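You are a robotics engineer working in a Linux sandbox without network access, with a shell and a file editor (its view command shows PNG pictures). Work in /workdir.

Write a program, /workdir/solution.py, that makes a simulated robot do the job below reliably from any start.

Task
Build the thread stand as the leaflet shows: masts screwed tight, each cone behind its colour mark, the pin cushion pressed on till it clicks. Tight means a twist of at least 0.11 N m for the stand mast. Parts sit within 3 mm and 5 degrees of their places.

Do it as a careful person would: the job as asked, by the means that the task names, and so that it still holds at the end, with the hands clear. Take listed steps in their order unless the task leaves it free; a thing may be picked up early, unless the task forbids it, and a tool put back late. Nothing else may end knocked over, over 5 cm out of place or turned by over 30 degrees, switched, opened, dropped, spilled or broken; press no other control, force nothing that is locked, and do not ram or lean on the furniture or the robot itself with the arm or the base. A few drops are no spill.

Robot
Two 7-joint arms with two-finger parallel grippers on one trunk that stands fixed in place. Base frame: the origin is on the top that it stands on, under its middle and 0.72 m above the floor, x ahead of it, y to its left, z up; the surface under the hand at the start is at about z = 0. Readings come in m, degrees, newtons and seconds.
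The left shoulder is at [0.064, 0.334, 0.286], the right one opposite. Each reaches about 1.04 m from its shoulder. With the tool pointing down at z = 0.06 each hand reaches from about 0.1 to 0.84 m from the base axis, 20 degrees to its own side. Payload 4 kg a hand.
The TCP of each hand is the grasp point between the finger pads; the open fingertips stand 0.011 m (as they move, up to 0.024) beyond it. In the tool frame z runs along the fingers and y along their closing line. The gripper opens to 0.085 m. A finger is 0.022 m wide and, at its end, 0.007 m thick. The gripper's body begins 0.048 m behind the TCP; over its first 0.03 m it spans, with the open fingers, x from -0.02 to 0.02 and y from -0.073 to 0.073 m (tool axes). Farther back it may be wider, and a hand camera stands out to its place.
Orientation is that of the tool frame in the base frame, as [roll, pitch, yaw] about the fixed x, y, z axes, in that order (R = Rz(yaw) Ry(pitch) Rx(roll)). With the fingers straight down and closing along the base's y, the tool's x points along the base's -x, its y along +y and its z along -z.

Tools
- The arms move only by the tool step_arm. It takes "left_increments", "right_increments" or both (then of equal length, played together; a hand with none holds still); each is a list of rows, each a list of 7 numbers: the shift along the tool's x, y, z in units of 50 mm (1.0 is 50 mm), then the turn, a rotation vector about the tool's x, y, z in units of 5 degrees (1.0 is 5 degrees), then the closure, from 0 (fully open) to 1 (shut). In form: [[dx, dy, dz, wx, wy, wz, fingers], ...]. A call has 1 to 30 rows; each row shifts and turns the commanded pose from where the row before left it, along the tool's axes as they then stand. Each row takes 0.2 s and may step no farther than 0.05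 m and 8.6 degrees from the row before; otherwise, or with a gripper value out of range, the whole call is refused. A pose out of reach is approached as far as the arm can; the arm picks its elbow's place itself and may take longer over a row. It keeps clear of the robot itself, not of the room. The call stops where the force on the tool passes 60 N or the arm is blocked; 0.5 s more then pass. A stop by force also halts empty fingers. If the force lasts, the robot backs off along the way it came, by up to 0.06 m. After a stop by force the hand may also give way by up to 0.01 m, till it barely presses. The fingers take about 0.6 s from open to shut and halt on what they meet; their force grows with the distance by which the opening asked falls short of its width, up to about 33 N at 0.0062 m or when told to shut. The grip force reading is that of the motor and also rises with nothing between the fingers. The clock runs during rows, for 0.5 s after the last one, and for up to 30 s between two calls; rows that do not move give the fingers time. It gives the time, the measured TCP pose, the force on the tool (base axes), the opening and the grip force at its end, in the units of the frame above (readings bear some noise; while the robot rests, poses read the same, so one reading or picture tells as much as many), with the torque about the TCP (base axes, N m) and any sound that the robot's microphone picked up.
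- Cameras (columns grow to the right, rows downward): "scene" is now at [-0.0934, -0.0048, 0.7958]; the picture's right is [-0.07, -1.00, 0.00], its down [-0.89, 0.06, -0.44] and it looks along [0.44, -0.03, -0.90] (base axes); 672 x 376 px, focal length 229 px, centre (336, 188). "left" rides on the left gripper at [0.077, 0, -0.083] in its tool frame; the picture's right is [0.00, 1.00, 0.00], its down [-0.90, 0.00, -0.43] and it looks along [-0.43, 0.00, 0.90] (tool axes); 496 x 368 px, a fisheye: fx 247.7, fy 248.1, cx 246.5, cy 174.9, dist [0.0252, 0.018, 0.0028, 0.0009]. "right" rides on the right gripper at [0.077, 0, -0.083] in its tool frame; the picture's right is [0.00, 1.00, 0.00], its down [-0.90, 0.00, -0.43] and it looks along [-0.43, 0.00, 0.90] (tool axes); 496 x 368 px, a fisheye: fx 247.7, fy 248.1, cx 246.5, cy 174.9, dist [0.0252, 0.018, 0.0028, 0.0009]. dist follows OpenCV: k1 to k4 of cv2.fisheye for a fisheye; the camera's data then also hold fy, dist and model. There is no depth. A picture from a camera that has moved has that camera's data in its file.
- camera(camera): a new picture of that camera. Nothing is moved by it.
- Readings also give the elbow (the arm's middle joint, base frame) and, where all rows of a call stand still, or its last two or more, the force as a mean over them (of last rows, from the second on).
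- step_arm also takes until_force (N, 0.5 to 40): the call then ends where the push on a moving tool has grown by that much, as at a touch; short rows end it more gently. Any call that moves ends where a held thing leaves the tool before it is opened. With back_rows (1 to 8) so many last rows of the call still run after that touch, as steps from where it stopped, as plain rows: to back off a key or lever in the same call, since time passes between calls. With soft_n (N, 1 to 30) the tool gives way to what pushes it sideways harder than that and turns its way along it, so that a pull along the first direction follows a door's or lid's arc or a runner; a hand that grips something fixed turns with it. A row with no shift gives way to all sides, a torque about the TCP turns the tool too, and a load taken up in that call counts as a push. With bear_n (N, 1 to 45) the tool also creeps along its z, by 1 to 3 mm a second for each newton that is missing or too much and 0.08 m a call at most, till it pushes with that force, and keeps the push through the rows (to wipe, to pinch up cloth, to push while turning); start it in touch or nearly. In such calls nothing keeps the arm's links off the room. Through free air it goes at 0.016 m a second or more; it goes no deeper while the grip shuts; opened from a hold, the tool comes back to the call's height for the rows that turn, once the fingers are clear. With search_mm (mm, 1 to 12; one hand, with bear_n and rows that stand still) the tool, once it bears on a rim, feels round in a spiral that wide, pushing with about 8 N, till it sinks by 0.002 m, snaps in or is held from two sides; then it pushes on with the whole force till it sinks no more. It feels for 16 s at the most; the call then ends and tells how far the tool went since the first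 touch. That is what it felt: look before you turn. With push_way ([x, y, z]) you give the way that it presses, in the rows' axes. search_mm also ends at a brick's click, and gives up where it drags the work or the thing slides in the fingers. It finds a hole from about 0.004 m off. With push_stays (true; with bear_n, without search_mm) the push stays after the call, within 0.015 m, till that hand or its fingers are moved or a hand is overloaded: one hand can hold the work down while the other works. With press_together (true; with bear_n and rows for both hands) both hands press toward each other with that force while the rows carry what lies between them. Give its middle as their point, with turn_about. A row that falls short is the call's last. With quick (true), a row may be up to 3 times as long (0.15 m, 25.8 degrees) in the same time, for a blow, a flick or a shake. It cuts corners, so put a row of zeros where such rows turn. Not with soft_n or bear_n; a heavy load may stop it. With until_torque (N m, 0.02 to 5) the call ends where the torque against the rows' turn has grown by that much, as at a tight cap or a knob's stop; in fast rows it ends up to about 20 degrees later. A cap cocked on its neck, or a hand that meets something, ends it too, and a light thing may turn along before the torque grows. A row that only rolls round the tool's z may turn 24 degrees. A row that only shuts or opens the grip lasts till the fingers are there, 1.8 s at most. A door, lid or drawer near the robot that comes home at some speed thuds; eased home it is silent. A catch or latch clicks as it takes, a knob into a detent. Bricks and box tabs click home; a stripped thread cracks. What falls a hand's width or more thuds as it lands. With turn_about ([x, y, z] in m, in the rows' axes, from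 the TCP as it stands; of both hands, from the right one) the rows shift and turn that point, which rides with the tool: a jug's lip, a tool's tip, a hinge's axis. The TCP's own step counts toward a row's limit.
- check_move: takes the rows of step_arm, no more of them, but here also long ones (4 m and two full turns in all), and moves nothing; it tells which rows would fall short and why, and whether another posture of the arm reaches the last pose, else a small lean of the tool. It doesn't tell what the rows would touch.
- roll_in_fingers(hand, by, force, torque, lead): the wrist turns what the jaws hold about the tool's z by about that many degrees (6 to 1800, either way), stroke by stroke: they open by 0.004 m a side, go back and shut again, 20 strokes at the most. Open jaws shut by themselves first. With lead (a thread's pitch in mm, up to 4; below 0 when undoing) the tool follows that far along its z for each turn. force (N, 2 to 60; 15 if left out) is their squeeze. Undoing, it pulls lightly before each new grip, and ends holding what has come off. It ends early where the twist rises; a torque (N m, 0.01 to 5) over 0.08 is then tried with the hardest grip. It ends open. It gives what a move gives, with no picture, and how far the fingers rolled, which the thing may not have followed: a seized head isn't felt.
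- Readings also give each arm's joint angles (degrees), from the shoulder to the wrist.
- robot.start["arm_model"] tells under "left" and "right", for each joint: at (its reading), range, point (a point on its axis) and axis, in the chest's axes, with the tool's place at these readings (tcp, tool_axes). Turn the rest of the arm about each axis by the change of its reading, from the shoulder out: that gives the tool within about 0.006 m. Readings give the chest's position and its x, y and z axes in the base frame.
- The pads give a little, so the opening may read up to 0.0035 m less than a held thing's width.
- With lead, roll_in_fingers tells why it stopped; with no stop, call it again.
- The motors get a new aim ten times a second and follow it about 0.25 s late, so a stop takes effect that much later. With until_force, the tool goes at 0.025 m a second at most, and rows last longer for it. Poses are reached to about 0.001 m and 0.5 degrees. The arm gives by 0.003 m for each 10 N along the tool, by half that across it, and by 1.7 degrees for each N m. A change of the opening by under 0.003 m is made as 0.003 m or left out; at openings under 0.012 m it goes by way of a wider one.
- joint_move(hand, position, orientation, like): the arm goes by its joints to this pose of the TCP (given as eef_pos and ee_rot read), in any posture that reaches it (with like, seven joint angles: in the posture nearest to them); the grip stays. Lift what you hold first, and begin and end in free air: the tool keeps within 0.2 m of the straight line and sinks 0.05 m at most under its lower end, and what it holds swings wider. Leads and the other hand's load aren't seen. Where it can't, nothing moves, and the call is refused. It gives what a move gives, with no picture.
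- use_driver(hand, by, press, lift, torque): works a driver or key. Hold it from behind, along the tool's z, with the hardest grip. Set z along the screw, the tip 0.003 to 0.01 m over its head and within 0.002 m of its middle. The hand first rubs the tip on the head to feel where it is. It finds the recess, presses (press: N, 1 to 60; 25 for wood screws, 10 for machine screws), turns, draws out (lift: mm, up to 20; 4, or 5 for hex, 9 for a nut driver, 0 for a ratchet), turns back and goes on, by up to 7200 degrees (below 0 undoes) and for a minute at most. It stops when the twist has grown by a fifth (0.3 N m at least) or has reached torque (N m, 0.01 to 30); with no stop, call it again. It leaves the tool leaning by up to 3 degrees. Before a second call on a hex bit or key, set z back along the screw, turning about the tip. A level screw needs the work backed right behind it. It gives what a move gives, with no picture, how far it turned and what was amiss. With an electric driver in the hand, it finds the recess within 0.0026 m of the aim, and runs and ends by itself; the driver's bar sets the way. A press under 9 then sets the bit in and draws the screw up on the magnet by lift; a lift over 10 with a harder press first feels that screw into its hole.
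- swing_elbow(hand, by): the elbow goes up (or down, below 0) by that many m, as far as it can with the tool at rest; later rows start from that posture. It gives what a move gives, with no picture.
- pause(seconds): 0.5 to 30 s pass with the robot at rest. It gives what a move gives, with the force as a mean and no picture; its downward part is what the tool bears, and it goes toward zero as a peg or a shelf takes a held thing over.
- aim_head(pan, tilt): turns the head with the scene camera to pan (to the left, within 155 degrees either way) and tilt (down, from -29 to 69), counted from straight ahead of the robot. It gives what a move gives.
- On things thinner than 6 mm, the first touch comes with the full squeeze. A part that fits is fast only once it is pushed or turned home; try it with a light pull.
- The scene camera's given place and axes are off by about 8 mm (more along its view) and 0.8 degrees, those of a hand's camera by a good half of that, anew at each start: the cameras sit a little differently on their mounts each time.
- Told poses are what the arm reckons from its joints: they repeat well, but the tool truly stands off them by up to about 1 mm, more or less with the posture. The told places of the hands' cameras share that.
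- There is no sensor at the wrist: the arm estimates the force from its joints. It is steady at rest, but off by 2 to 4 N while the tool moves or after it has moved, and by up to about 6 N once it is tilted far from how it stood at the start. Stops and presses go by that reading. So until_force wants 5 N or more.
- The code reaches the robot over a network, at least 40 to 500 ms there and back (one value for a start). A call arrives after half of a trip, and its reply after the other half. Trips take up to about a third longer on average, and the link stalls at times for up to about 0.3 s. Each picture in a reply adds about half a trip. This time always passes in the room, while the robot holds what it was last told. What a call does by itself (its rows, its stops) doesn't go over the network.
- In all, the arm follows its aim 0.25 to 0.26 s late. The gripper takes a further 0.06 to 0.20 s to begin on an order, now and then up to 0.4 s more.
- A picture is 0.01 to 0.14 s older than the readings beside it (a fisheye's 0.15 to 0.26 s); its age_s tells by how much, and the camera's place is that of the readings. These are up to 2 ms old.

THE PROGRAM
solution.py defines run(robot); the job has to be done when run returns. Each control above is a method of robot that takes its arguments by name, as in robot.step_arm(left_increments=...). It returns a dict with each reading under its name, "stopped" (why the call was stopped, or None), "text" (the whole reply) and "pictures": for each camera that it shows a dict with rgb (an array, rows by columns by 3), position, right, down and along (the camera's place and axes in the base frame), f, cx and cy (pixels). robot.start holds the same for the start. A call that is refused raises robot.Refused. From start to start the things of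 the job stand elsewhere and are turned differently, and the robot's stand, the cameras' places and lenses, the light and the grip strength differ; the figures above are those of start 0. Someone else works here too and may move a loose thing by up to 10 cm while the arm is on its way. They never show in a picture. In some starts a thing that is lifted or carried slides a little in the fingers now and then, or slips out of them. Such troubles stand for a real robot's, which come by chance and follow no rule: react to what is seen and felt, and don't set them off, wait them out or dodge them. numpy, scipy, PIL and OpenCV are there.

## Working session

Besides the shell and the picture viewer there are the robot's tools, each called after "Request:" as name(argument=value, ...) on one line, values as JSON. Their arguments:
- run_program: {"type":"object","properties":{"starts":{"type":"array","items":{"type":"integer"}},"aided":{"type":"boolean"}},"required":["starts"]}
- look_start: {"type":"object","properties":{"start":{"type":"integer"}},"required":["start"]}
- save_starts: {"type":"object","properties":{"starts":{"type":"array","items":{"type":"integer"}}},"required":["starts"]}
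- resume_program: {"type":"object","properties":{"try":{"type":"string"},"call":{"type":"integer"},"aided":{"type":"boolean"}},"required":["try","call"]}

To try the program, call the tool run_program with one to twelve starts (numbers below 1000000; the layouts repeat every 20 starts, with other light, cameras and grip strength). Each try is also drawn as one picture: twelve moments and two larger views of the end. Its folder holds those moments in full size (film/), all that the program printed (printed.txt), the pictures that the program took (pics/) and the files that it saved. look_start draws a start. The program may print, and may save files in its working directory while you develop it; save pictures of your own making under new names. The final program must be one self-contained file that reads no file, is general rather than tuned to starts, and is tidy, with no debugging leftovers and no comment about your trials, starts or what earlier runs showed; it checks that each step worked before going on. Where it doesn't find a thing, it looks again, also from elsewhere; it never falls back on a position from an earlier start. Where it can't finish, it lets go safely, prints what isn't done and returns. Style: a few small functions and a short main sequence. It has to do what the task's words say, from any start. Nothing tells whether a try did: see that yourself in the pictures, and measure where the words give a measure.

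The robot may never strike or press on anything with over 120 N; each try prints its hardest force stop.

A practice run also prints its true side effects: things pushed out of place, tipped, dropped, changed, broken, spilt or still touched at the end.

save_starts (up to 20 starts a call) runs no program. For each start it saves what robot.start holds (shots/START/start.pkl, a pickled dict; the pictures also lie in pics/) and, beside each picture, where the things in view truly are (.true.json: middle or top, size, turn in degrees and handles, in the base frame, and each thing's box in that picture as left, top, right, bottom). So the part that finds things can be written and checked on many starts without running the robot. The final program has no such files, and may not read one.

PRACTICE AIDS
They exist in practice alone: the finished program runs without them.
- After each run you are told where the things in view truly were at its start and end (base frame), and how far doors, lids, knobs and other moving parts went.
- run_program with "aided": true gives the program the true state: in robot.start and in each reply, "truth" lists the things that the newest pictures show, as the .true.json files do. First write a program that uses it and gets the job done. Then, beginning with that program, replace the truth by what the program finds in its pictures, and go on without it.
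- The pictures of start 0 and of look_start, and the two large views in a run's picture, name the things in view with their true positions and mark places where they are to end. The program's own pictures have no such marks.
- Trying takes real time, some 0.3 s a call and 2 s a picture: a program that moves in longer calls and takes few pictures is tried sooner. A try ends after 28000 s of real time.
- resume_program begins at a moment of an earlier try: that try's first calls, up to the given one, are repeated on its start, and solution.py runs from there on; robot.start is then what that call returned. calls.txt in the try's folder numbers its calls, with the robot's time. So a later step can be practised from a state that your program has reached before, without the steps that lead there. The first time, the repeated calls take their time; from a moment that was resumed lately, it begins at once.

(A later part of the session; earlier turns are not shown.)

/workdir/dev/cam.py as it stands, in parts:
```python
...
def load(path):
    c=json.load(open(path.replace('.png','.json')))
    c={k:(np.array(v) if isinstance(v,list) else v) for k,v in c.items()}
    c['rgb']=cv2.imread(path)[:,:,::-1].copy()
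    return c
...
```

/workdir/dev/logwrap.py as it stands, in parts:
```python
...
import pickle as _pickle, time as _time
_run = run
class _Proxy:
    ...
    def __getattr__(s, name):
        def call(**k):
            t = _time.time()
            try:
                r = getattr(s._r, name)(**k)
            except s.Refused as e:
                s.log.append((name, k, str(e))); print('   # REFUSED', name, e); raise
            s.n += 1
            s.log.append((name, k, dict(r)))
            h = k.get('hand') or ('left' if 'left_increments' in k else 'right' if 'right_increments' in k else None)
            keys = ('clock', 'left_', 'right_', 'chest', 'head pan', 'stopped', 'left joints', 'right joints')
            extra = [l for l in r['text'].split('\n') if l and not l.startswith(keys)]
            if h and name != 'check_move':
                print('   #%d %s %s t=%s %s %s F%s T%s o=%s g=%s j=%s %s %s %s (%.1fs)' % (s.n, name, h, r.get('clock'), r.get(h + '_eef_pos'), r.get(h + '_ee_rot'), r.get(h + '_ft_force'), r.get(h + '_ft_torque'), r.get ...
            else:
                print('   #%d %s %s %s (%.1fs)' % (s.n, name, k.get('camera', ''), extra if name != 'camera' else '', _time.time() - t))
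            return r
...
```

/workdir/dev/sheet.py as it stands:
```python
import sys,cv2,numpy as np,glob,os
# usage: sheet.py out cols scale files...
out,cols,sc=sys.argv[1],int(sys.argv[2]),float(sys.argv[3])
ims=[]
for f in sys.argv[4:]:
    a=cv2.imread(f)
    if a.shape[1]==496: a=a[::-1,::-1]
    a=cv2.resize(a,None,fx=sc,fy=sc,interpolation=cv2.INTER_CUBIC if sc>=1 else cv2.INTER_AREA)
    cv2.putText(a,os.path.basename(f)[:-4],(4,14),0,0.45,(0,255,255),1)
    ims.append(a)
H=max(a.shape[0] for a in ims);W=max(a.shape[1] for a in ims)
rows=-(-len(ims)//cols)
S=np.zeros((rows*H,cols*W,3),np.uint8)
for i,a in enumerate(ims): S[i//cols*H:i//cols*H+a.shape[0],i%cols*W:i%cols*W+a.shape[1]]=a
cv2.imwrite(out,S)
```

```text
      err [ 1.1 -0.8 -0.6] [-0.14  0.14 -0.1 ] ideal [ 36.   5.   0. 107.  -0.  68.  99.] elbow off [ 0.007 -0.008 -0.001]
   #36 camera right  (0.7s)
   #37 step_arm right t=63.9 [0.2822, 0.0287, 0.2192] [180.0, 0.0, -179.8] F[0.4, 1.6, 0.7] T[-0.18, -0.05, -0.01] o=0.0851 g=0.0 j=[38, 23, -28, 98, 12, 62, 110] {'right_increments': 6}   (1.5s)
      err [ 0.2 -0.3 -0.8] [0.  0.  0.2] ideal [ 59.  21.   0.  98.  -0.  61. 121.] elbow off [ 0.052 -0.027 -0.006]
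   #38 camera right  (0.8s)
   #39 step_arm right t=67.1 [0.2829, 0.0285, 0.1901] [180.0, -0.1, 109.9] F[-0.5, -0.6, 0.1] T[0.02, -0.09, -0.01] o=0.0851 g=0.0 j=[50, 23, -10, 101, 5, 56, 47] {'right_increments': 9}   (1.9s)
      err [ 0.9 -0.5  0.1] [ 0.09  0.03 -0.1 ] ideal [ 59.  23.   0. 101.  -0.  56.  51.] elbow off [ 0.02  -0.013 -0.   ]
   #40 camera right  (0.8s)
   #41 step_arm right t=70.3 [0.2825, 0.0283, 0.1999] [-179.8, 0.1, 39.7] F[1.0, -0.4, -0.8] T[0.13, 0.04, -0.19] o=0.0851 g=0.1 j=[61, 22, 4, 100, -2, 58, -16] {'right_increments': 9}   (2.0s)
      err [ 0.5 -0.7 -0.1] [ 0.09  0.2  -0.3 ] ideal [ 59.  22.   0. 100.  -0.  58. -19.] elbow off [-0.005  0.003  0.001]
   #42 camera right  (1.0s)
   #43 step_arm right t=74.4 [0.2829, 0.0294, 0.1906] [-179.9, 0.2, -30.0] F[0.5, -0.4, 0.4] T[0.08, 0.03, -0.07] o=0.0851 g=0.0 j=[73, 23, 21, 102, -10, 57, -78] {'right_increments': 9}   (2.3s)
      err [0.9 0.4 0.6] [ 0.19  0.12 -0.  ] ideal [ 59.  23.   0. 101.  -0.  56. -89.] elbow off [-0.034  0.022 -0.002]
   #44 camera right  (1.1s)
   #45 step_arm right t=78.3 [0.3287, -0.4602, 0.3299] [-179.9, -0.2, 44.9] F[0.4, 2.3, -0.4] T[-0.26, 0.1, -0.11] o=0.0851 g=0.0 j=[69, -21, 73, 105, 20, 82, 45] {'right_increments': 12}   (2.3s)
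      err [-1.3 -0.2 -0.1] [ 0.21 -0.07 -0.1 ] ideal [-25.  -2.   0. 104.  -0.  78.  70.] elbow off [-0.035 -0.139 -0.026]
   #46 swing_elbow right t=79.9 [0.3301, -0.4599, 0.33] [-180.0, -0.1, 44.9] F[1.5, 0.2, -0.9] T[-0.04, 0.16, -0.15] o=0.0851 g=0.0 j=[58, -12, 73, 105, 12, 79, 57] {'by': 0.2}  ['right hand out of reach, approached as far as the arm can: row 1'] (1.4s)

start 32: the program ran to its end; ended at 76 s after 46 calls; force stops 0; side effects: none; picture: runs/010_start32/film.png
truly, at the start (base frame, m): thread stand base middle [0.325, 0.02, 0.018], turned -120.0 degrees; spindle middle [0.27, 0.395, 0.038], turned 90.0 degrees; cone holder middle [0.215, 0.397, 0.022], turned -87.0 degrees; twist cone middle [0.405, -0.34, 0.041], turned 90.0 degrees; spindle middle [0.34, 0.395, 0.038], turned 90.0 degrees; cone holder middle [0.257, 0.294, 0.024], turned -103.0 degrees; twist cone middle [0.473, -0.258, 0.041], turned -79.0 degrees; spindle middle [0.41, 0.395, 0.038], turned 90.0 degrees; cone holder middle [0.413, 0.322, 0.024], turned 90.0 degrees; twist cone middle [0.485, -0.34, 0.041], turned 90.0 degrees; spindle middle [0.48, 0.395, 0.038], turned 90.0 degrees; cone holder middle [0.488, 0.322, 0.024], turned 90.0 degrees; twist cone middle [0.405, -0.265, 0.041], turned 90.0 degrees; thread guide bar middle [0.375, 0.237, 0.019], turned 0.0 degrees; thimble middle [0.348, -0.216, 0.02], turned -108.0 degrees; stand mast middle [0.485, -0.195, 0.077], turned 90.0 degrees
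truly, at the end (base frame, m): thread stand base middle [0.325, 0.02, 0.018], turned -120.0 degrees; spindle middle [0.27, 0.395, 0.038], turned 90.0 degrees; cone holder middle [0.215, 0.397, 0.022], turned -87.0 degrees; twist cone middle [0.405, -0.34, 0.041], turned 90.0 degrees; spindle middle [0.34, 0.395, 0.038], turned 90.0 degrees; cone holder middle [0.257, 0.294, 0.024], turned -103.0 degrees; twist cone middle [0.473, -0.258, 0.041], turned -79.0 degrees; spindle middle [0.41, 0.395, 0.038], turned 90.0 degrees; cone holder middle [0.413, 0.322, 0.024], turned 90.0 degrees; twist cone middle [0.485, -0.34, 0.041], turned 90.0 degrees; spindle middle [0.48, 0.395, 0.038], turned 90.0 degrees; cone holder middle [0.488, 0.322, 0.024], turned 90.0 degrees; twist cone middle [0.405, -0.265, 0.041], turned 90.0 degrees; thread guide bar middle [0.375, 0.237, 0.019], turned 0.0 degrees; thimble middle [0.348, -0.216, 0.02], turned -108.0 degrees; stand mast middle [0.485, -0.195, 0.077], turned 90.0 degrees
853 g=0.0 j=[6, 10, 2, 104, 0, 65, 86] {'right_increments': 4}   (1.5s)
      err [-0.4 -0.3  0. ] [0.1 0.  0. ] ideal [  5.  10.   0. 105.  -0.  65.  85.] elbow off [-0.002  0.    -0.001]
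   #34 camera right  (1.0s)
   #35 step_arm right t=57.4 [0.3292, -0.1396, 0.2806] [180.0, 0.3, 135.3] F[-1.8, -1.3, 0.1] T[0.44, -0.41, -0.09] o=0.0853 g=0.0 j=[22, 6, -15, 106, 2, 68, 98] {'right_increments': 6}   (1.4s)
      err [-0.8  0.4  0.6] [-0.21 -0.21  0.3 ] ideal [ 36.   5.   0. 107.  -0.  68.  99.] elbow off [ 0.004 -0.009 -0.   ]
   #36 camera right  (0.7s)
   #37 step_arm right t=60.5 [0.325, 0.0194, 0.2197] [179.8, 0.0, -179.9] F[0.1, -1.3, -0.3] T[0.23, 0.12, 0.18] o=0.0853 g=0.0 j=[34, 25, -26, 95, 12, 63, 116] {'right_increments': 6}   (1.7s)
      err [ 0.  -0.6 -0.3] [0.2 0.  0.1] ideal [ 54.  23.   0.  95.  -0.  62. 126.] elbow off [ 0.047 -0.033 -0.006]
   #38 camera right  (0.8s)
   #39 step_arm right t=63.5 [0.3255, 0.0195, 0.1904] [-179.8, 0.1, 110.0] F[-0.2, -0.8, -0.4] T[0.1, 0.03, 0.0] o=0.0853 g=0.0 j=[46, 25, -9, 98, 4, 58, 53] {'right_increments': 9}   (1.8s)
      err [ 0.5 -0.5  0.4] [-0.16  0.15 -0.  ] ideal [54. 25.  0. 98. -0. 57. 56.] elbow off [ 0.018 -0.012 -0.001]
   #40 camera right  (0.7s)
   #41 step_arm right t=67.2 [0.3245, 0.0193, 0.1991] [-179.9, 0.0, 39.9] F[0.1, -1.1, -0.8] T[0.22, 0.04, -0.24] o=0.0853 g=0.0 j=[57, 24, 6, 98, -3, 59, -10] {'right_increments': 9}   (2.2s)
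      err [-0.5 -0.7 -0.9] [ 0.08  0.06 -0.1 ] ideal [ 54.  24.   0.  97.  -0.  59. -14.] elbow off [-0.009  0.006  0.   ]
   #42 camera right  (0.9s)
   #43 step_arm right t=70.2 [0.3246, 0.0201, 0.1895] [180.0, 0.1, -30.2] F[-0.4, -1.7, 0.2] T[0.2, -0.12, -0.14] o=0.0853 g=0.1 j=[69, 25, 24, 99, -12, 58, -72] {'right_increments': 9}   (1.8s)
      err [-0.4  0.1 -0.5] [ 0.05  0.09 -0.2 ] ideal [ 54.  25.   0.  98.  -0.  57. -84.] elbow off [-0.038  0.031 -0.004]
   #44 camera right  (0.7s)
   #45 step_arm right t=74.0 [0.3294, -0.4609, 0.3301] [-179.9, -0.2, 44.9] F[-1.4, -0.5, -0.9] T[0.02, -0.2, -0.14] o=0.0853 g=0.2 j=[66, -18, 74, 105, 17, 81, 49] {'right_increments': 12}   (2.4s)
      err [-0.6 -0.9  0.1] [ 0.21 -0.07 -0.1 ] ideal [-25.  -2.   0. 104.  -0.  78.  70.] elbow off [-0.034 -0.119 -0.019]
   #46 swing_elbow right t=75.7 [0.3297, -0.4605, 0.3297] [179.9, 0.0, 45.0] F[-1.1, -0.1, -1.0] T[0.1, -0.1, 0.02] o=0.0853 g=0.1 j=[46, -7, 66, 105, 6, 78, 63] {'by': 0.2}  ['right hand out of reach, approached as far as the arm can: row 1'] (1.1s)

start 33: the program ran to its end; ended at 61 s after 46 calls; force stops 0; side effects: none; picture: runs/010_start33/film.png
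truly, at the start (base frame, m): thread stand base middle [0.258, -0.031, 0.018], turned -138.0 degrees; spindle middle [0.214, 0.351, 0.038], turned 88.0 degrees; cone holder middle [0.164, 0.363, 0.023], turned 1.0 degrees; twist cone middle [0.355, -0.39, 0.041], turned 90.0 degrees; spindle middle [0.284, 0.349, 0.038], turned 88.0 degrees; cone holder middle [0.196, 0.251, 0.024], turned -151.0 degrees; twist cone middle [0.435, -0.315, 0.041], turned 90.0 degrees; spindle middle [0.354, 0.346, 0.038], turned 88.0 degrees; cone holder middle [0.363, 0.261, 0.024], turned -20.0 degrees; twist cone middle [0.435, -0.39, 0.041], turned 90.0 degrees; spindle middle [0.424, 0.343, 0.038], turned 88.0 degrees; cone holder middle [0.477, 0.256, 0.021], turned -118.0 degrees; twist cone middle [0.355, -0.315, 0.041], turned 90.0 degrees; thread guide bar middle [0.313, 0.189, 0.019], turned -2.0 degrees; thimble middle [0.208, -0.335, 0.02], turned -25.0 degrees; stand mast middle [0.435, -0.245, 0.077], turned 90.0 degrees
truly, at the end (base frame, m): thread stand base middle [0.258, -0.031, 0.018], turned -138.0 degrees; spindle middle [0.214, 0.351, 0.038], turned 88.0 degrees; cone holder middle [0.164, 0.363, 0.023], turned 1.0 degrees; twist cone middle [0.355, -0.39, 0.041], turned 90.0 degrees; spindle middle [0.284, 0.349, 0.038], turned 88.0 degrees; cone holder middle [0.196, 0.251, 0.024], turned -151.0 degrees; twist cone middle [0.435, -0.315, 0.041], turned 90.0 degrees; spindle middle [0.354, 0.346, 0.038], turned 88.0 degrees; cone holder middle [0.363, 0.261, 0.024], turned -20.0 degrees; twist cone middle [0.435, -0.39, 0.041], turned 90.0 degrees; spindle middle [0.424, 0.343, 0.038], turned 88.0 degrees; cone holder middle [0.477, 0.256, 0.021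], turned -118.0 degrees; twist cone middle [0.355, -0.315, 0.041], turned 90.0 degrees; thread guide bar middle [0.313, 0.189, 0.019], turned -2.0 degrees; thimble middle [0.208, -0.335, 0.02], turned -25.0 degrees; stand mast middle [0.435, -0.245, 0.077], turned 90.0 degrees
04, 0, 66, 86] {'right_increments': 4}   (1.1s)
      err [ 0.  -0.1 -0.7] [-0.1  0.3 -0.2] ideal [  5.  10.   0. 105.  -0.  65.  85.] elbow off [ 0.001  0.001 -0.001]
   #34 camera right  (0.6s)
   #35 step_arm right t=47.3 [0.3291, -0.1395, 0.2796] [-179.8, 0.1, 135.3] F[0.5, -1.1, 0.3] T[0.02, 0.05, 0.0] o=0.0852 g=0.0 j=[22, 6, -14, 106, 2, 69, 98] {'right_increments': 6}   (1.3s)
      err [-0.9  0.5 -0.4] [-0.21  0.07  0.3 ] ideal [ 36.   5.   0. 107.  -0.  68.  99.] elbow off [ 0.006 -0.008 -0.   ]
   #36 camera right  (1.0s)
   #37 step_arm right t=49.3 [0.2572, -0.0307, 0.2196] [179.9, -0.1, -179.8] F[-0.6, 0.8, 1.1] T[-0.15, -0.25, 0.02] o=0.0852 g=0.0 j=[34, 15, -27, 109, 8, 58, 116] {'right_increments': 6}   (1.4s)
      err [-0.8  0.3 -0.4] [0.1 0.1 0.2] ideal [ 57.  13.   0. 109.  -0.  58. 123.] elbow off [ 0.035 -0.021 -0.002]
   #38 camera right  (1.2s)
   #39 step_arm right t=51.7 [0.2581, -0.0313, 0.1896] [-179.9, 0.2, 109.8] F[-0.4, -0.5, 1.6] T[-0.02, -0.05, -0.08] o=0.0852 g=0.0 j=[45, 16, -14, 112, 5, 53, 48] {'right_increments': 9}   (1.6s)
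      err [ 0.1 -0.3 -0.4] [-0.22  0.03 -0.2 ] ideal [ 57.  15.   0. 112.  -0.  52.  53.] elbow off [ 0.022 -0.012 -0.002]
   #40 camera right  (1.0s)
   #41 step_arm right t=54.1 [0.2575, -0.0312, 0.1999] [180.0, -0.1, 40.0] F[0.7, -0.9, 1.0] T[0.08, 0.03, -0.13] o=0.0852 g=0.1 j=[55, 14, -2, 112, 1, 54, -17] {'right_increments': 9}   (1.6s)
      err [-0.5 -0.2 -0.1] [ 0.06 -0.08 -0.  ] ideal [ 57.  14.   0. 111.  -0.  54. -17.] elbow off [ 0.003 -0.004  0.001]
   #42 camera right  (0.9s)
   #43 step_arm right t=56.5 [0.2578, -0.031, 0.1901] [-179.8, 0.0, -30.2] F[-0.4, -0.2, -0.1] T[-0.13, -0.09, -0.06] o=0.0852 g=0.0 j=[66, 15, 12, 113, -4, 52, -82] {'right_increments': 9}   (1.6s)
      err [-0.2  0.   0.1] [ 0.17 -0.1  -0.2 ] ideal [ 57.  15.   0. 112.  -0.  52. -87.] elbow off [-0.014  0.008  0.   ]
   #44 camera right  (1.1s)
   #45 step_arm right t=59.5 [0.3292, -0.4603, 0.3288] [180.0, -0.1, 44.9] F[-0.1, -0.2, -0.7] T[0.0, 0.13, 0.04] o=0.0852 g=0.0 j=[74, -27, 71, 105, 25, 85, 37] {'right_increments': 11}   (2.0s)
      err [-0.8 -0.3 -1.2] [ 0.07 -0.07 -0.1 ] ideal [-25.  -2.   0. 104.  -0.  78.  70.] elbow off [-0.034 -0.179 -0.042]
   #46 swing_elbow right t=61.1 [0.3295, -0.4603, 0.3297] [180.0, -0.1, 44.9] F[0.0, 0.2, 0.1] T[-0.09, -0.08, -0.22] o=0.0852 g=0.1 j=[57, -11, 72, 105, 11, 79, 58] {'by': 0.2}  ['right hand out of reach, approached as far as the arm can: row 1'] (1.0s)

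start 35: the program ran to its end; ended at 67 s after 46 calls; force stops 0; side effects: none; picture: runs/010_start35/film.png
truly, at the start (base frame, m): thread stand base middle [0.357, -0.026, 0.018], turned -79.0 degrees; spindle middle [0.22, 0.345, 0.038], turned 90.0 degrees; cone holder middle [0.184, 0.296, 0.024], turned 80.0 degrees; twist cone middle [0.355, -0.39, 0.041], turned 90.0 degrees; spindle middle [0.29, 0.345, 0.038], turned 90.0 degrees; cone holder middle [0.31, 0.27, 0.024], turned -14.0 degrees; twist cone middle [0.435, -0.315, 0.041], turned 90.0 degrees; spindle middle [0.36, 0.345, 0.038], turned 90.0 degrees; cone holder middle [0.382, 0.28, 0.024], turned -109.0 degrees; twist cone middle [0.435, -0.39, 0.041], turned 90.0 degrees; spindle middle [0.43, 0.345, 0.038], turned 90.0 degrees; cone holder middle [0.481, 0.272, 0.023], turned 1.0 degrees; twist cone middle [0.361, -0.301, 0.041], turned 84.0 degrees; thread guide bar middle [0.325, 0.187, 0.019], turned 0.0 degrees; thimble middle [0.275, -0.346, 0.02], turned 84.0 degrees; stand mast middle [0.435, -0.245, 0.077], turned 90.0 degrees
truly, at the end (base frame, m): thread stand base middle [0.357, -0.026, 0.018], turned -79.0 degrees; spindle middle [0.22, 0.345, 0.038], turned 90.0 degrees; cone holder middle [0.184, 0.296, 0.024], turned 80.0 degrees; twist cone middle [0.355, -0.39, 0.041], turned 90.0 degrees; spindle middle [0.29, 0.345, 0.038], turned 90.0 degrees; cone holder middle [0.31, 0.27, 0.024], turned -14.0 degrees; twist cone middle [0.435, -0.315, 0.041], turned 90.0 degrees; spindle middle [0.36, 0.345, 0.038], turned 90.0 degrees; cone holder middle [0.382, 0.28, 0.024], turned -109.0 degrees; twist cone middle [0.435, -0.39, 0.041],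 turned 90.0 degrees; spindle middle [0.43, 0.345, 0.038], turned 90.0 degrees; cone holder middle [0.481, 0.272, 0.023], turned 1.0 degrees; twist cone middle [0.361, -0.301, 0.041], turned 84.0 degrees; thread guide bar middle [0.325, 0.187, 0.019], turned 0.0 degrees; thimble middle [0.275, -0.346, 0.02], turned 84.0 degrees; stand mast middle [0.435, -0.245, 0.077], turned 90.0 degrees
8, 104, 2, 66, 84] {'right_increments': 4}   (1.0s)
      err [ 0.3 -0.2 -0.3] [ 0.   0.2 -0.1] ideal [  5.  10.   0. 105.  -0.  65.  85.] elbow off [ 0.002 -0.012 -0.002]
   #34 camera right  (0.7s)
   #35 step_arm right t=51.7 [0.3294, -0.1399, 0.2796] [-179.8, -0.1, 135.2] F[-0.6, 1.6, 0.7] T[-0.15, -0.07, -0.04] o=0.0853 g=0.1 j=[13, 6, -24, 106, 3, 69, 97] {'right_increments': 6}   (1.4s)
      err [-0.6  0.1 -0.4] [-0.07  0.21  0.2 ] ideal [ 36.   5.   0. 107.  -0.  68.  99.] elbow off [ 0.011 -0.014 -0.001]
   #36 camera right  (0.6s)
   #37 step_arm right t=54.0 [0.3567, -0.0251, 0.2193] [-179.9, -0.1, -179.7] F[1.1, 1.0, -0.4] T[-0.1, 0.17, -0.05] o=0.0853 g=0.1 j=[22, 25, -34, 97, 15, 63, 120] {'right_increments': 6}   (1.5s)
      err [-0.3  0.9 -0.7] [-0.1  0.1  0.3] ideal [ 46.  21.   0.  98.  -0.  61. 134.] elbow off [ 0.055 -0.045 -0.01 ]
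   #38 camera right  (0.7s)
   #39 step_arm right t=56.7 [0.3571, -0.0259, 0.1895] [-179.9, 0.1, 109.9] F[-0.9, 1.5, -0.9] T[-0.15, 0.01, 0.05] o=0.0853 g=0.0 j=[34, 24, -17, 100, 8, 57, 57] {'right_increments': 9}   (1.8s)
      err [ 0.1  0.1 -0.5] [-0.13  0.06 -0.1 ] ideal [ 46.  23.   0. 101.  -0.  56.  64.] elbow off [ 0.028 -0.024 -0.003]
   #40 camera right  (0.8s)
   #41 step_arm right t=59.5 [0.3574, -0.0257, 0.1996] [-179.8, 0.0, 39.8] F[-0.3, 1.7, -0.6] T[-0.2, 0.07, -0.11] o=0.0853 g=0.0 j=[44, 22, -1, 100, 0, 58, -6] {'right_increments': 9}   (1.6s)
      err [ 0.4  0.3 -0.4] [ 0.15  0.13 -0.2 ] ideal [ 46.  22.   0. 100.  -0.  58.  -6.] elbow off [ 0.004 -0.004  0.   ]
   #42 camera right  (1.0s)
   #43 step_arm right t=62.3 [0.357, -0.0264, 0.1896] [180.0, 0.1, -30.3] F[0.6, -0.5, 0.0] T[0.06, 0.25, 0.02] o=0.0853 g=0.1 j=[57, 23, 16, 101, -8, 57, -68] {'right_increments': 9}   (1.9s)
      err [ 0.  -0.4 -0.4] [ 0.05  0.09 -0.3 ] ideal [ 46.  23.   0. 101.  -0.  56. -76.] elbow off [-0.022  0.022 -0.002]
   #44 camera right  (0.9s)
   #45 step_arm right t=65.7 [0.3292, -0.4598, 0.3301] [-179.8, -0.2, 44.9] F[0.5, 0.5, -0.8] T[-0.1, 0.22, -0.09] o=0.0853 g=0.2 j=[60, -13, 73, 105, 13, 79, 55] {'right_increments': 11}   (2.2s)
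      err [-0.8  0.2  0.1] [ 0.28 -0.   -0.1 ] ideal [-25.  -2.   0. 104.  -0.  78.  70.] elbow off [-0.029 -0.084 -0.01 ]
   #46 swing_elbow right t=67.0 [0.3292, -0.4598, 0.33] [-179.9, -0.1, 44.8] F[0.7, 0.3, -0.6] T[0.01, 0.2, -0.09] o=0.0853 g=0.1 j=[49, -8, 68, 105, 7, 78, 62] {'by': 0.2}  ['right hand out of reach, approached as far as the arm can: row 1'] (0.8s)

start 36: the program ran to its end; ended at 62 s after 46 calls; force stops 0; side effects: none; picture: runs/010_start36/film.png
truly, at the start (base frame, m): thread stand base middle [0.19, 0.029, 0.018], turned -87.0 degrees; spindle middle [0.17, 0.395, 0.038], turned 90.0 degrees; cone holder middle [0.161, 0.322, 0.024], turned 90.0 degrees; twist cone middle [0.3, -0.333, 0.041], turned 90.0 degrees; spindle middle [0.24, 0.395, 0.038], turned 90.0 degrees; cone holder middle [0.237, 0.322, 0.024], turned 90.0 degrees; twist cone middle [0.379, -0.258, 0.041], turned 90.0 degrees; spindle middle [0.31, 0.395, 0.038], turned 90.0 degrees; cone holder middle [0.311, 0.302, 0.024], turned 179.0 degrees; twist cone middle [0.38, -0.333, 0.041], turned 90.0 degrees; spindle middle [0.38, 0.395, 0.038], turned 90.0 degrees; cone holder middle [0.415, 0.296, 0.024], turned 108.0 degrees; twist cone middle [0.299, -0.258, 0.041], turned 90.0 degrees; thread guide bar middle [0.275, 0.237, 0.019], turned 0.0 degrees; thimble middle [0.158, -0.357, 0.02], turned 71.0 degrees; stand mast middle [0.379, -0.188, 0.077], turned 90.0 degrees
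truly, at the end (base frame, m): thread stand base middle [0.19, 0.029, 0.018], turned -87.0 degrees; spindle middle [0.17, 0.395, 0.038], turned 90.0 degrees; cone holder middle [0.161, 0.322, 0.024], turned 90.0 degrees; twist cone middle [0.3, -0.333, 0.041], turned 90.0 degrees; spindle middle [0.24, 0.395, 0.038], turned 90.0 degrees; cone holder middle [0.237, 0.322, 0.024], turned 90.0 degrees; twist cone middle [0.379, -0.258, 0.041], turned 90.0 degrees; cone holder middle [0.311, 0.302, 0.024], turned 179.0 degrees; twist cone middle [0.38, -0.333, 0.041], turned 90.0 degrees; cone holder middle [0.415, 0.296, 0.024], turned 108.0 degrees; twist cone middle [0.299, -0.258, 0.041], turned 90.0 degrees; thread guide bar middle [0.275, 0.237, 0.019], turned 0.0 degrees; thimble middle [0.158, -0.357, 0.02], turned 71.0 degrees; stand mast middle [0.379, -0.188, 0.077], turned 90.0 degrees; stand mast middle [0.299, -0.188, 0.077], turned 90.0 degrees; pin cushion middle [0.217, -0.218, 0.023], turned -107.0 degrees
 3, 104, 0, 65, 86] {'right_increments': 4}   (1.6s)
      err [-0.4  0.1  0.1] [-0.1 -0.2 -0.1] ideal [  5.  10.   0. 105.  -0.  65.  85.] elbow off [-0.002  0.001 -0.001]
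   #34 camera right  (0.7s)
   #35 step_arm right t=46.1 [0.3287, -0.1397, 0.2798] [179.9, 0.2, 135.3] F[0.3, -0.3, -0.2] T[0.05, -0.08, 0.11] o=0.0852 g=0.0 j=[22, 6, -14, 106, 2, 68, 98] {'right_increments': 6}   (1.2s)
      err [-1.3  0.3 -0.2] [-0.07 -0.21  0.3 ] ideal [ 36.   5.   0. 107.  -0.  68.  99.] elbow off [ 0.004 -0.008  0.   ]
   #36 camera right  (0.9s)
   #37 step_arm right t=48.7 [0.1904, 0.0284, 0.2193] [179.8, 0.1, -179.9] F[-0.7, 0.1, -0.6] T[-0.15, -0.22, 0.11] o=0.0852 g=0.0 j=[46, 18, -32, 105, 11, 59, 99] {'right_increments': 6}   (1.7s)
      err [ 0.4 -0.6 -0.7] [ 0.2 -0.1  0.1] ideal [ 71.  16.   0. 105.  -0.  59. 109.] elbow off [ 0.053 -0.017 -0.005]
   #38 camera right  (0.7s)
   #39 step_arm right t=51.9 [0.1898, 0.0292, 0.189] [-179.9, 0.1, 110.3] F[-0.6, 0.2, 0.0] T[0.04, -0.15, 0.15] o=0.0852 g=0.0 j=[57, 19, -17, 108, 7, 54, 33] {'right_increments': 9}   (2.2s)
      err [-0.2  0.2 -1. ] [-0.13  0.06  0.3 ] ideal [ 71.  18.   0. 108.  -0.  54.  39.] elbow off [ 0.032 -0.009 -0.002]
   #40 camera right  (0.7s)
   #41 step_arm right t=54.4 [0.1896, 0.0293, 0.1995] [-180.0, 0.0, 39.8] F[0.0, 0.2, -0.3] T[-0.03, -0.16, 0.06] o=0.0852 g=0.0 j=[67, 17, -3, 108, 1, 55, -31] {'right_increments': 9}   (1.7s)
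      err [-0.4  0.3 -0.5] [ 0.   0.  -0.2] ideal [ 71.  17.   0. 107.   0.  55. -31.] elbow off [ 0.008 -0.002  0.   ]
   #42 camera right  (0.8s)
   #43 step_arm right t=56.8 [0.1898, 0.0288, 0.1896] [-179.8, 0.1, -30.0] F[-0.7, 0.4, 0.5] T[-0.06, -0.18, 0.09] o=0.0852 g=0.1 j=[79, 18, 12, 109, -5, 53, -95] {'right_increments': 9}   (1.7s)
      err [-0.2 -0.2 -0.4] [ 0.22 -0.01 -0.  ] ideal [  71.   18.    0.  108.   -0.   54. -101.] elbow off [-0.018  0.006  0.   ]
   #44 camera right  (0.6s)
   #45 step_arm right t=60.0 [0.3291, -0.4615, 0.3297] [-179.6, 0.0, 45.0] F[1.7, 0.6, 0.2] T[-0.05, 0.03, 0.11] o=0.0852 g=0.1 j=[77, -30, 70, 105, 28, 87, 33] {'right_increments': 12}   (2.3s)
      err [-0.9 -1.5 -0.3] [0.28 0.28 0.  ] ideal [-25.  -2.   0. 104.  -0.  78.  70.] elbow off [-0.029 -0.205 -0.054]
   #46 swing_elbow right t=61.8 [0.3299, -0.4606, 0.3299] [179.9, -0.1, 45.0] F[0.3, 0.8, 0.1] T[-0.08, -0.07, 0.01] o=0.0852 g=0.0 j=[58, -12, 73, 105, 12, 79, 57] {'by': 0.2}  ['right hand out of reach, approached as far as the arm can: row 1'] (1.1s)
```

```bash
cd /workdir; sed -i "s/^_run = run/_run = run\n_out = open('dev.txt', 'w')\n_print = print\ndef dbg(*a, **k): _print(*a, file=_out, flush=True, **k)\ndef print(*a): _print(*a); dbg(*a)/; s/ print('   #/ dbg('   #/" dev/logwrap.py; grep -n "dbg\|print" dev/logwrap.py | cut -c1-110
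cat > dev/data.py <<'EOF'
import pickle, glob, cv2, numpy as np
def log(path):
    L = pickle.load(open(path + '/log.pkl', 'rb'))
    for _, _, r in L:
        if isinstance(r, dict) and r.get('pictures'):
            for c in r['pictures'].values(): c['rgb'] = cv2.imdecode(c['rgb'], 1)
    return L
def truth(L):
    T = {}
    for _, _, r in L:
        if isinstance(r, dict):
            for t in r.get('truth', []):
                if not any(t['name'] == k[0] and np.linalg.norm(np.subtract(t['centre'], k[1])) < 0.005 for k in T): T[(t['name'], tuple(t['centre']))] = t
    return list(T.values())
SURV = sorted(glob.glob('/workdir/runs/009_*') + glob.glob('/workdir/runs/010_*'))
EOF
cat > dev/col.py <<'EOF'
from data import *; from cam import *
import collections
np.set_printoptions(precision=2, suppress=True, linewidth=200)
rows = collections.defaultdict(list)
for d in SURV:
    L = log(d); T = truth(L)
    if d == SURV[0]: print(set(t['name'] for t in T), L[5][2].keys(), [t for t in T if t['name'] not in ('spindle','cone holder','twist cone')])
    b = [t for t in T if t['name'] == 'thread stand base'][0]; a = np.radians(b['yaw']); ex = np.array([np.cos(a), np.sin(a), 0]); ey = np.array([-np.sin(a), np.cos(a), 0]); o = np.array([*b['centre'][:2], 0.02])
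    for name, k, r in L[1:]:
        if name != 'camera' or k['camera'] == 'scene': continue
        c = {a: np.array(v) if isinstance(v, list) else v for a, v in r['pictures'][k['camera']].items()}
        im = cv2.GaussianBlur(c['rgb'], (0, 0), 1).astype(float)
        hsv = cv2.cvtColor(c['rgb'], cv2.COLOR_RGB2HSV_FULL)
        g = (abs(hsv[..., 0] * 360 / 256. - 150) < 45) & (hsv[..., 1] > 40) & (hsv[..., 2] > 40)
        rows[d[-2:], k['camera']].append([*np.median(im[g], 0), g.mean(), im[:215].mean(), im.mean()])
for k, v in rows.items():
    v = np.array(v); l = np.log(v[:, [0, 2]] / v[:, [1]])
    print(k, 'G', v[:, 1].min().round(), v[:, 1].max().round(), 'lr', l[:, 0].mean().round(2), l[:, 0].std().round(3), 'lb', l[:, 1].mean().round(2), l[:, 1].std().round(3), 'frac', v[:, 3].min().round(2), 'mean', v[:, 5].min().round(), v[:, 5].max().round())
EOF
cd dev; python3 col.py
```

```text
7:_print = print
8:def dbg(*a, **k): _print(*a, file=_out, flush=True, **k)
9:def print(*a): _print(*a); dbg(*a)
19:                s.log.append((name, k, str(e))); dbg('   # REFUSED', name, e); raise
26:                dbg('   #%d %s %s t=%s %s %s F%s T%s o=%s g=%s j=%s %s %s %s (%.1fs)' % (s.n, name, h, r.ge
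28:                dbg('   #%d %s %s %s (%.1fs)' % (s.n, name, k.get('camera', ''), extra if name != 'camera' 
{'pressing cloth', 'thread stand leaflet', 'thread guide bar', 'thimble', 'spindle', 'cone board', 'cone holder', 'pin cushion', 'thread stand base', 'twist cone', 'stand mast'} dict_keys(['stopped', 'text', 'taken', 'truth', 'pictures']) [{'name': 'thread stand base', 'centre': [0.275, -0.197, 0.018], 'size': [0.29, 0.16, 0.036], 'yaw': -177.0, 'tilt': 0, 'foot_top_z': [0.0, 0.036]}, {'name': 'thread guide bar', 'centre': [0.325, 0.087, 0.019], 'size': [0.27, 0.022, 0.006], 'yaw': 0.0, 'tilt': 0, 'foot_top_z': [0.016, 0.022]}, {'name': 'thimble', 'centre': [0.225, -0.487, 0.02], 'size': [0.018, 0.018, 0.023], 'yaw': 14.0, 'tilt': 0, 'foot_top_z': [0.008, 0.031]}, {'name': 'stand mast', 'centre': [0.435, -0.345, 0.077], 'size': [0.025, 0.025, 0.138], 'yaw': 90.0, 'tilt': 0, 'foot_top_z': [0.008, 0.146]}, {'name': 'stand mast', 'centre': [0.355, -0.345, 0.077], 'size': [0.025, 0.025, 0.138], 'yaw': 90.0, 'tilt': 0, 'foot_top_z': [0.008, 0.146]}, {'name': 'pin cushion', 'centre': [0.25, -0.375, 0.023], 'size': [0.038, 0.038, 0.029], 'yaw': 90.0, 'tilt': 0, 'foot_top_z': [0.008, 0.037]}, {'name': 'pressing cloth', 'centre': [0.294, 0.451, 0.024], 'corners': [[0.211, 0.419, 0.023], [0.431, 0.331, 0.001], [0.421, 0.471, 0.002], [0.22, 0.555, 0.011]], 'top_z': 0.073, 'own_corners': [[0.284, 0.43, 0.017], [0.22, 0.555, 0.011], [0.257, 0.538, 0.03], [0.432, 0.348, 0.001]], 'lies_open': 0.28}, {'name': 'cone board', 'centre': [0.325, -0.42, 0.01], 'size': [0.22, 0.3, 0.019], 'yaw': -90.0, 'tilt': 0, 'foot_top_z': [0.0, 0.019]}, {'name': 'thread stand leaflet', 'centre': [0.583, -0.13, 0.133], 'size': [0.42, 0.193, 0.265], 'yaw': -90.0, 'tilt': 0, 'foot_top_z': [0.0, 0.265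]}]Traceback (most recent call last):
  File "/workdir/dev/col.py", line 14, in <module>
    g = (abs(hsv[..., 0] * 360 / 256. - 150) < 45) & (hsv[..., 1] > 40) & (hsv[..., 2] > 40)
             ~~~~~~~~~~~~^~~~~
OverflowError: Python integer 360 out of bounds for uint8
```

```bash
cd /workdir/dev; sed -i 's/hsv\[..., 0\] \* 360 \/ 256./hsv[..., 0] * 1.40625/; /if d == SURV\[0\]/d' col.py; python3 col.py; python3 - <<'EOF'
from data import *
for d in SURV:
    T=truth(log(d))
    print(d[-2:], [(t['name'][:9],t['centre'],t.get('size'),t.get('yaw')) for t in T if t['name'] in ('thread stand leaflet','cone board','pin cushion')], sum(t['name']=='stand mast' for t in T), set(t['name'] for t in T)-{'pressing cloth', 'thread stand leaflet', 'thread guide bar', 'thimble', 'spindle', 'cone board', 'cone holder', 'pin cushion', 'thread stand base', 'twist cone', 'stand mast'})
EOF
```

```text
('t0', 'left') G 126.0 168.0 lr -0.26 0.018 lb -0.21 0.015 frac 0.22 mean 105.0 139.0
('t0', 'right') G 156.0 206.0 lr -0.23 0.008 lb -0.2 0.016 frac 0.14 mean 117.0 150.0
('t4', 'left') G 96.0 127.0 lr -0.28 0.025 lb -0.13 0.035 frac 0.29 mean 84.0 115.0
('t4', 'right') G 78.0 106.0 lr -0.34 0.022 lb -0.1 0.016 frac 0.28 mean 69.0 89.0
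('21', 'left') G 103.0 164.0 lr -0.25 0.035 lb -0.18 0.019 frac 0.24 mean 90.0 131.0
('21', 'right') G 102.0 134.0 lr -0.21 0.017 lb -0.2 0.011 frac 0.15 mean 81.0 104.0
('22', 'left') G 144.0 174.0 lr -0.21 0.005 lb -0.21 0.005 frac 0.11 mean 97.0 128.0
('22', 'right') G 137.0 157.0 lr -0.24 0.005 lb -0.19 0.015 frac 0.19 mean 104.0 128.0
('23', 'left') G 116.0 147.0 lr -0.23 0.016 lb -0.17 0.008 frac 0.14 mean 85.0 121.0
('23', 'right') G 108.0 128.0 lr -0.22 0.011 lb -0.17 0.012 frac 0.23 mean 90.0 110.0
('25', 'left') G 106.0 144.0 lr -0.22 0.01 lb -0.26 0.017 frac 0.12 mean 79.0 110.0
('25', 'right') G 106.0 141.0 lr -0.22 0.011 lb -0.22 0.007 frac 0.22 mean 84.0 114.0
('26', 'left') G 116.0 160.0 lr -0.24 0.013 lb -0.19 0.011 frac 0.09 mean 63.0 134.0
('26', 'right') G 105.0 130.0 lr -0.21 0.005 lb -0.22 0.009 frac 0.13 mean 78.0 100.0
('27', 'left') G 133.0 156.0 lr -0.27 0.008 lb -0.24 0.012 frac 0.14 mean 95.0 123.0
('27', 'right') G 112.0 146.0 lr -0.24 0.007 lb -0.22 0.014 frac 0.19 mean 95.0 114.0
('29', 'left') G 120.0 135.0 lr -0.21 0.003 lb -0.22 0.004 frac 0.13 mean 90.0 100.0
('29', 'right') G 112.0 154.0 lr -0.22 0.012 lb -0.17 0.008 frac 0.23 mean 91.0 126.0
('30', 'left') G 135.0 162.0 lr -0.22 0.009 lb -0.3 0.013 frac 0.0 mean 97.0 118.0
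('30', 'right') G 134.0 162.0 lr -0.23 0.014 lb -0.28 0.012 frac 0.07 mean 94.0 124.0
('32', 'left') G 125.0 163.0 lr -0.25 0.011 lb -0.21 0.008 frac 0.18 mean 88.0 122.0
('32', 'right') G 110.0 130.0 lr -0.21 0.009 lb -0.21 0.013 frac 0.16 mean 77.0 100.0
('33', 'left') G 146.0 175.0 lr -0.23 0.007 lb -0.27 0.006 frac 0.06 mean 64.0 123.0
('33', 'right') G 137.0 160.0 lr -0.22 0.005 lb -0.25 0.01 frac 0.1 mean 84.0 118.0
('35', 'left') G 141.0 173.0 lr -0.22 0.007 lb -0.21 0.016 frac 0.13 mean 109.0 138.0
('35', 'right') G 156.0 175.0 lr -0.2 0.007 lb -0.23 0.01 frac 0.1 mean 113.0 140.0
('36', 'left') G 117.0 159.0 lr -0.22 0.022 lb -0.14 0.013 frac 0.16 mean 97.0 121.0
('36', 'right') G 103.0 121.0 lr -0.21 0.019 lb -0.12 0.009 frac 0.17 mean 77.0 102.0
t0 [('pin cushi', [0.25, -0.375, 0.023], [0.038, 0.038, 0.029], 90.0), ('cone boar', [0.325, -0.42, 0.01], [0.22, 0.3, 0.019], -90.0), ('thread st', [0.583, -0.13, 0.133], [0.42, 0.193, 0.265], -90.0)] 2 set()
t4 [('pin cushi', [0.219, -0.257, 0.023], [0.038, 0.038, 0.029], 52.0)] 2 set()
21 [('pin cushi', [0.236, -0.311, 0.023], [0.038, 0.038, 0.029], 88.0)] 2 set()
22 [] 1 set()
23 [('pin cushi', [0.275, -0.319, 0.023], [0.038, 0.038, 0.029], 117.0)] 2 set()
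25 [] 2 set()
26 [('pin cushi', [0.25, -0.275, 0.023], [0.038, 0.038, 0.029], 90.0)] 2 set()
27 [('pin cushi', [0.253, -0.264, 0.023], [0.038, 0.038, 0.029], -157.0)] 2 set()
29 [] 2 set()
30 [] 2 set()
32 [] 1 set()
33 [] 1 set()
35 [] 1 set()
36 [('pin cushi', [0.217, -0.218, 0.023], [0.038, 0.038, 0.029], -107.0)] 2 set()
```

```bash
cd /workdir; python3 dev/sheet.py /tmp/s.png 6 0.66 $(for s in 21 22 23 25 26 27 29 30 32 33 35 36; do ls runs/010_start$s/pics/*_left.png | sed -n 5p;  ls runs/010_start$s/pics/*_right.png | sed -n 5p; done)
```

```text
(no output)
```

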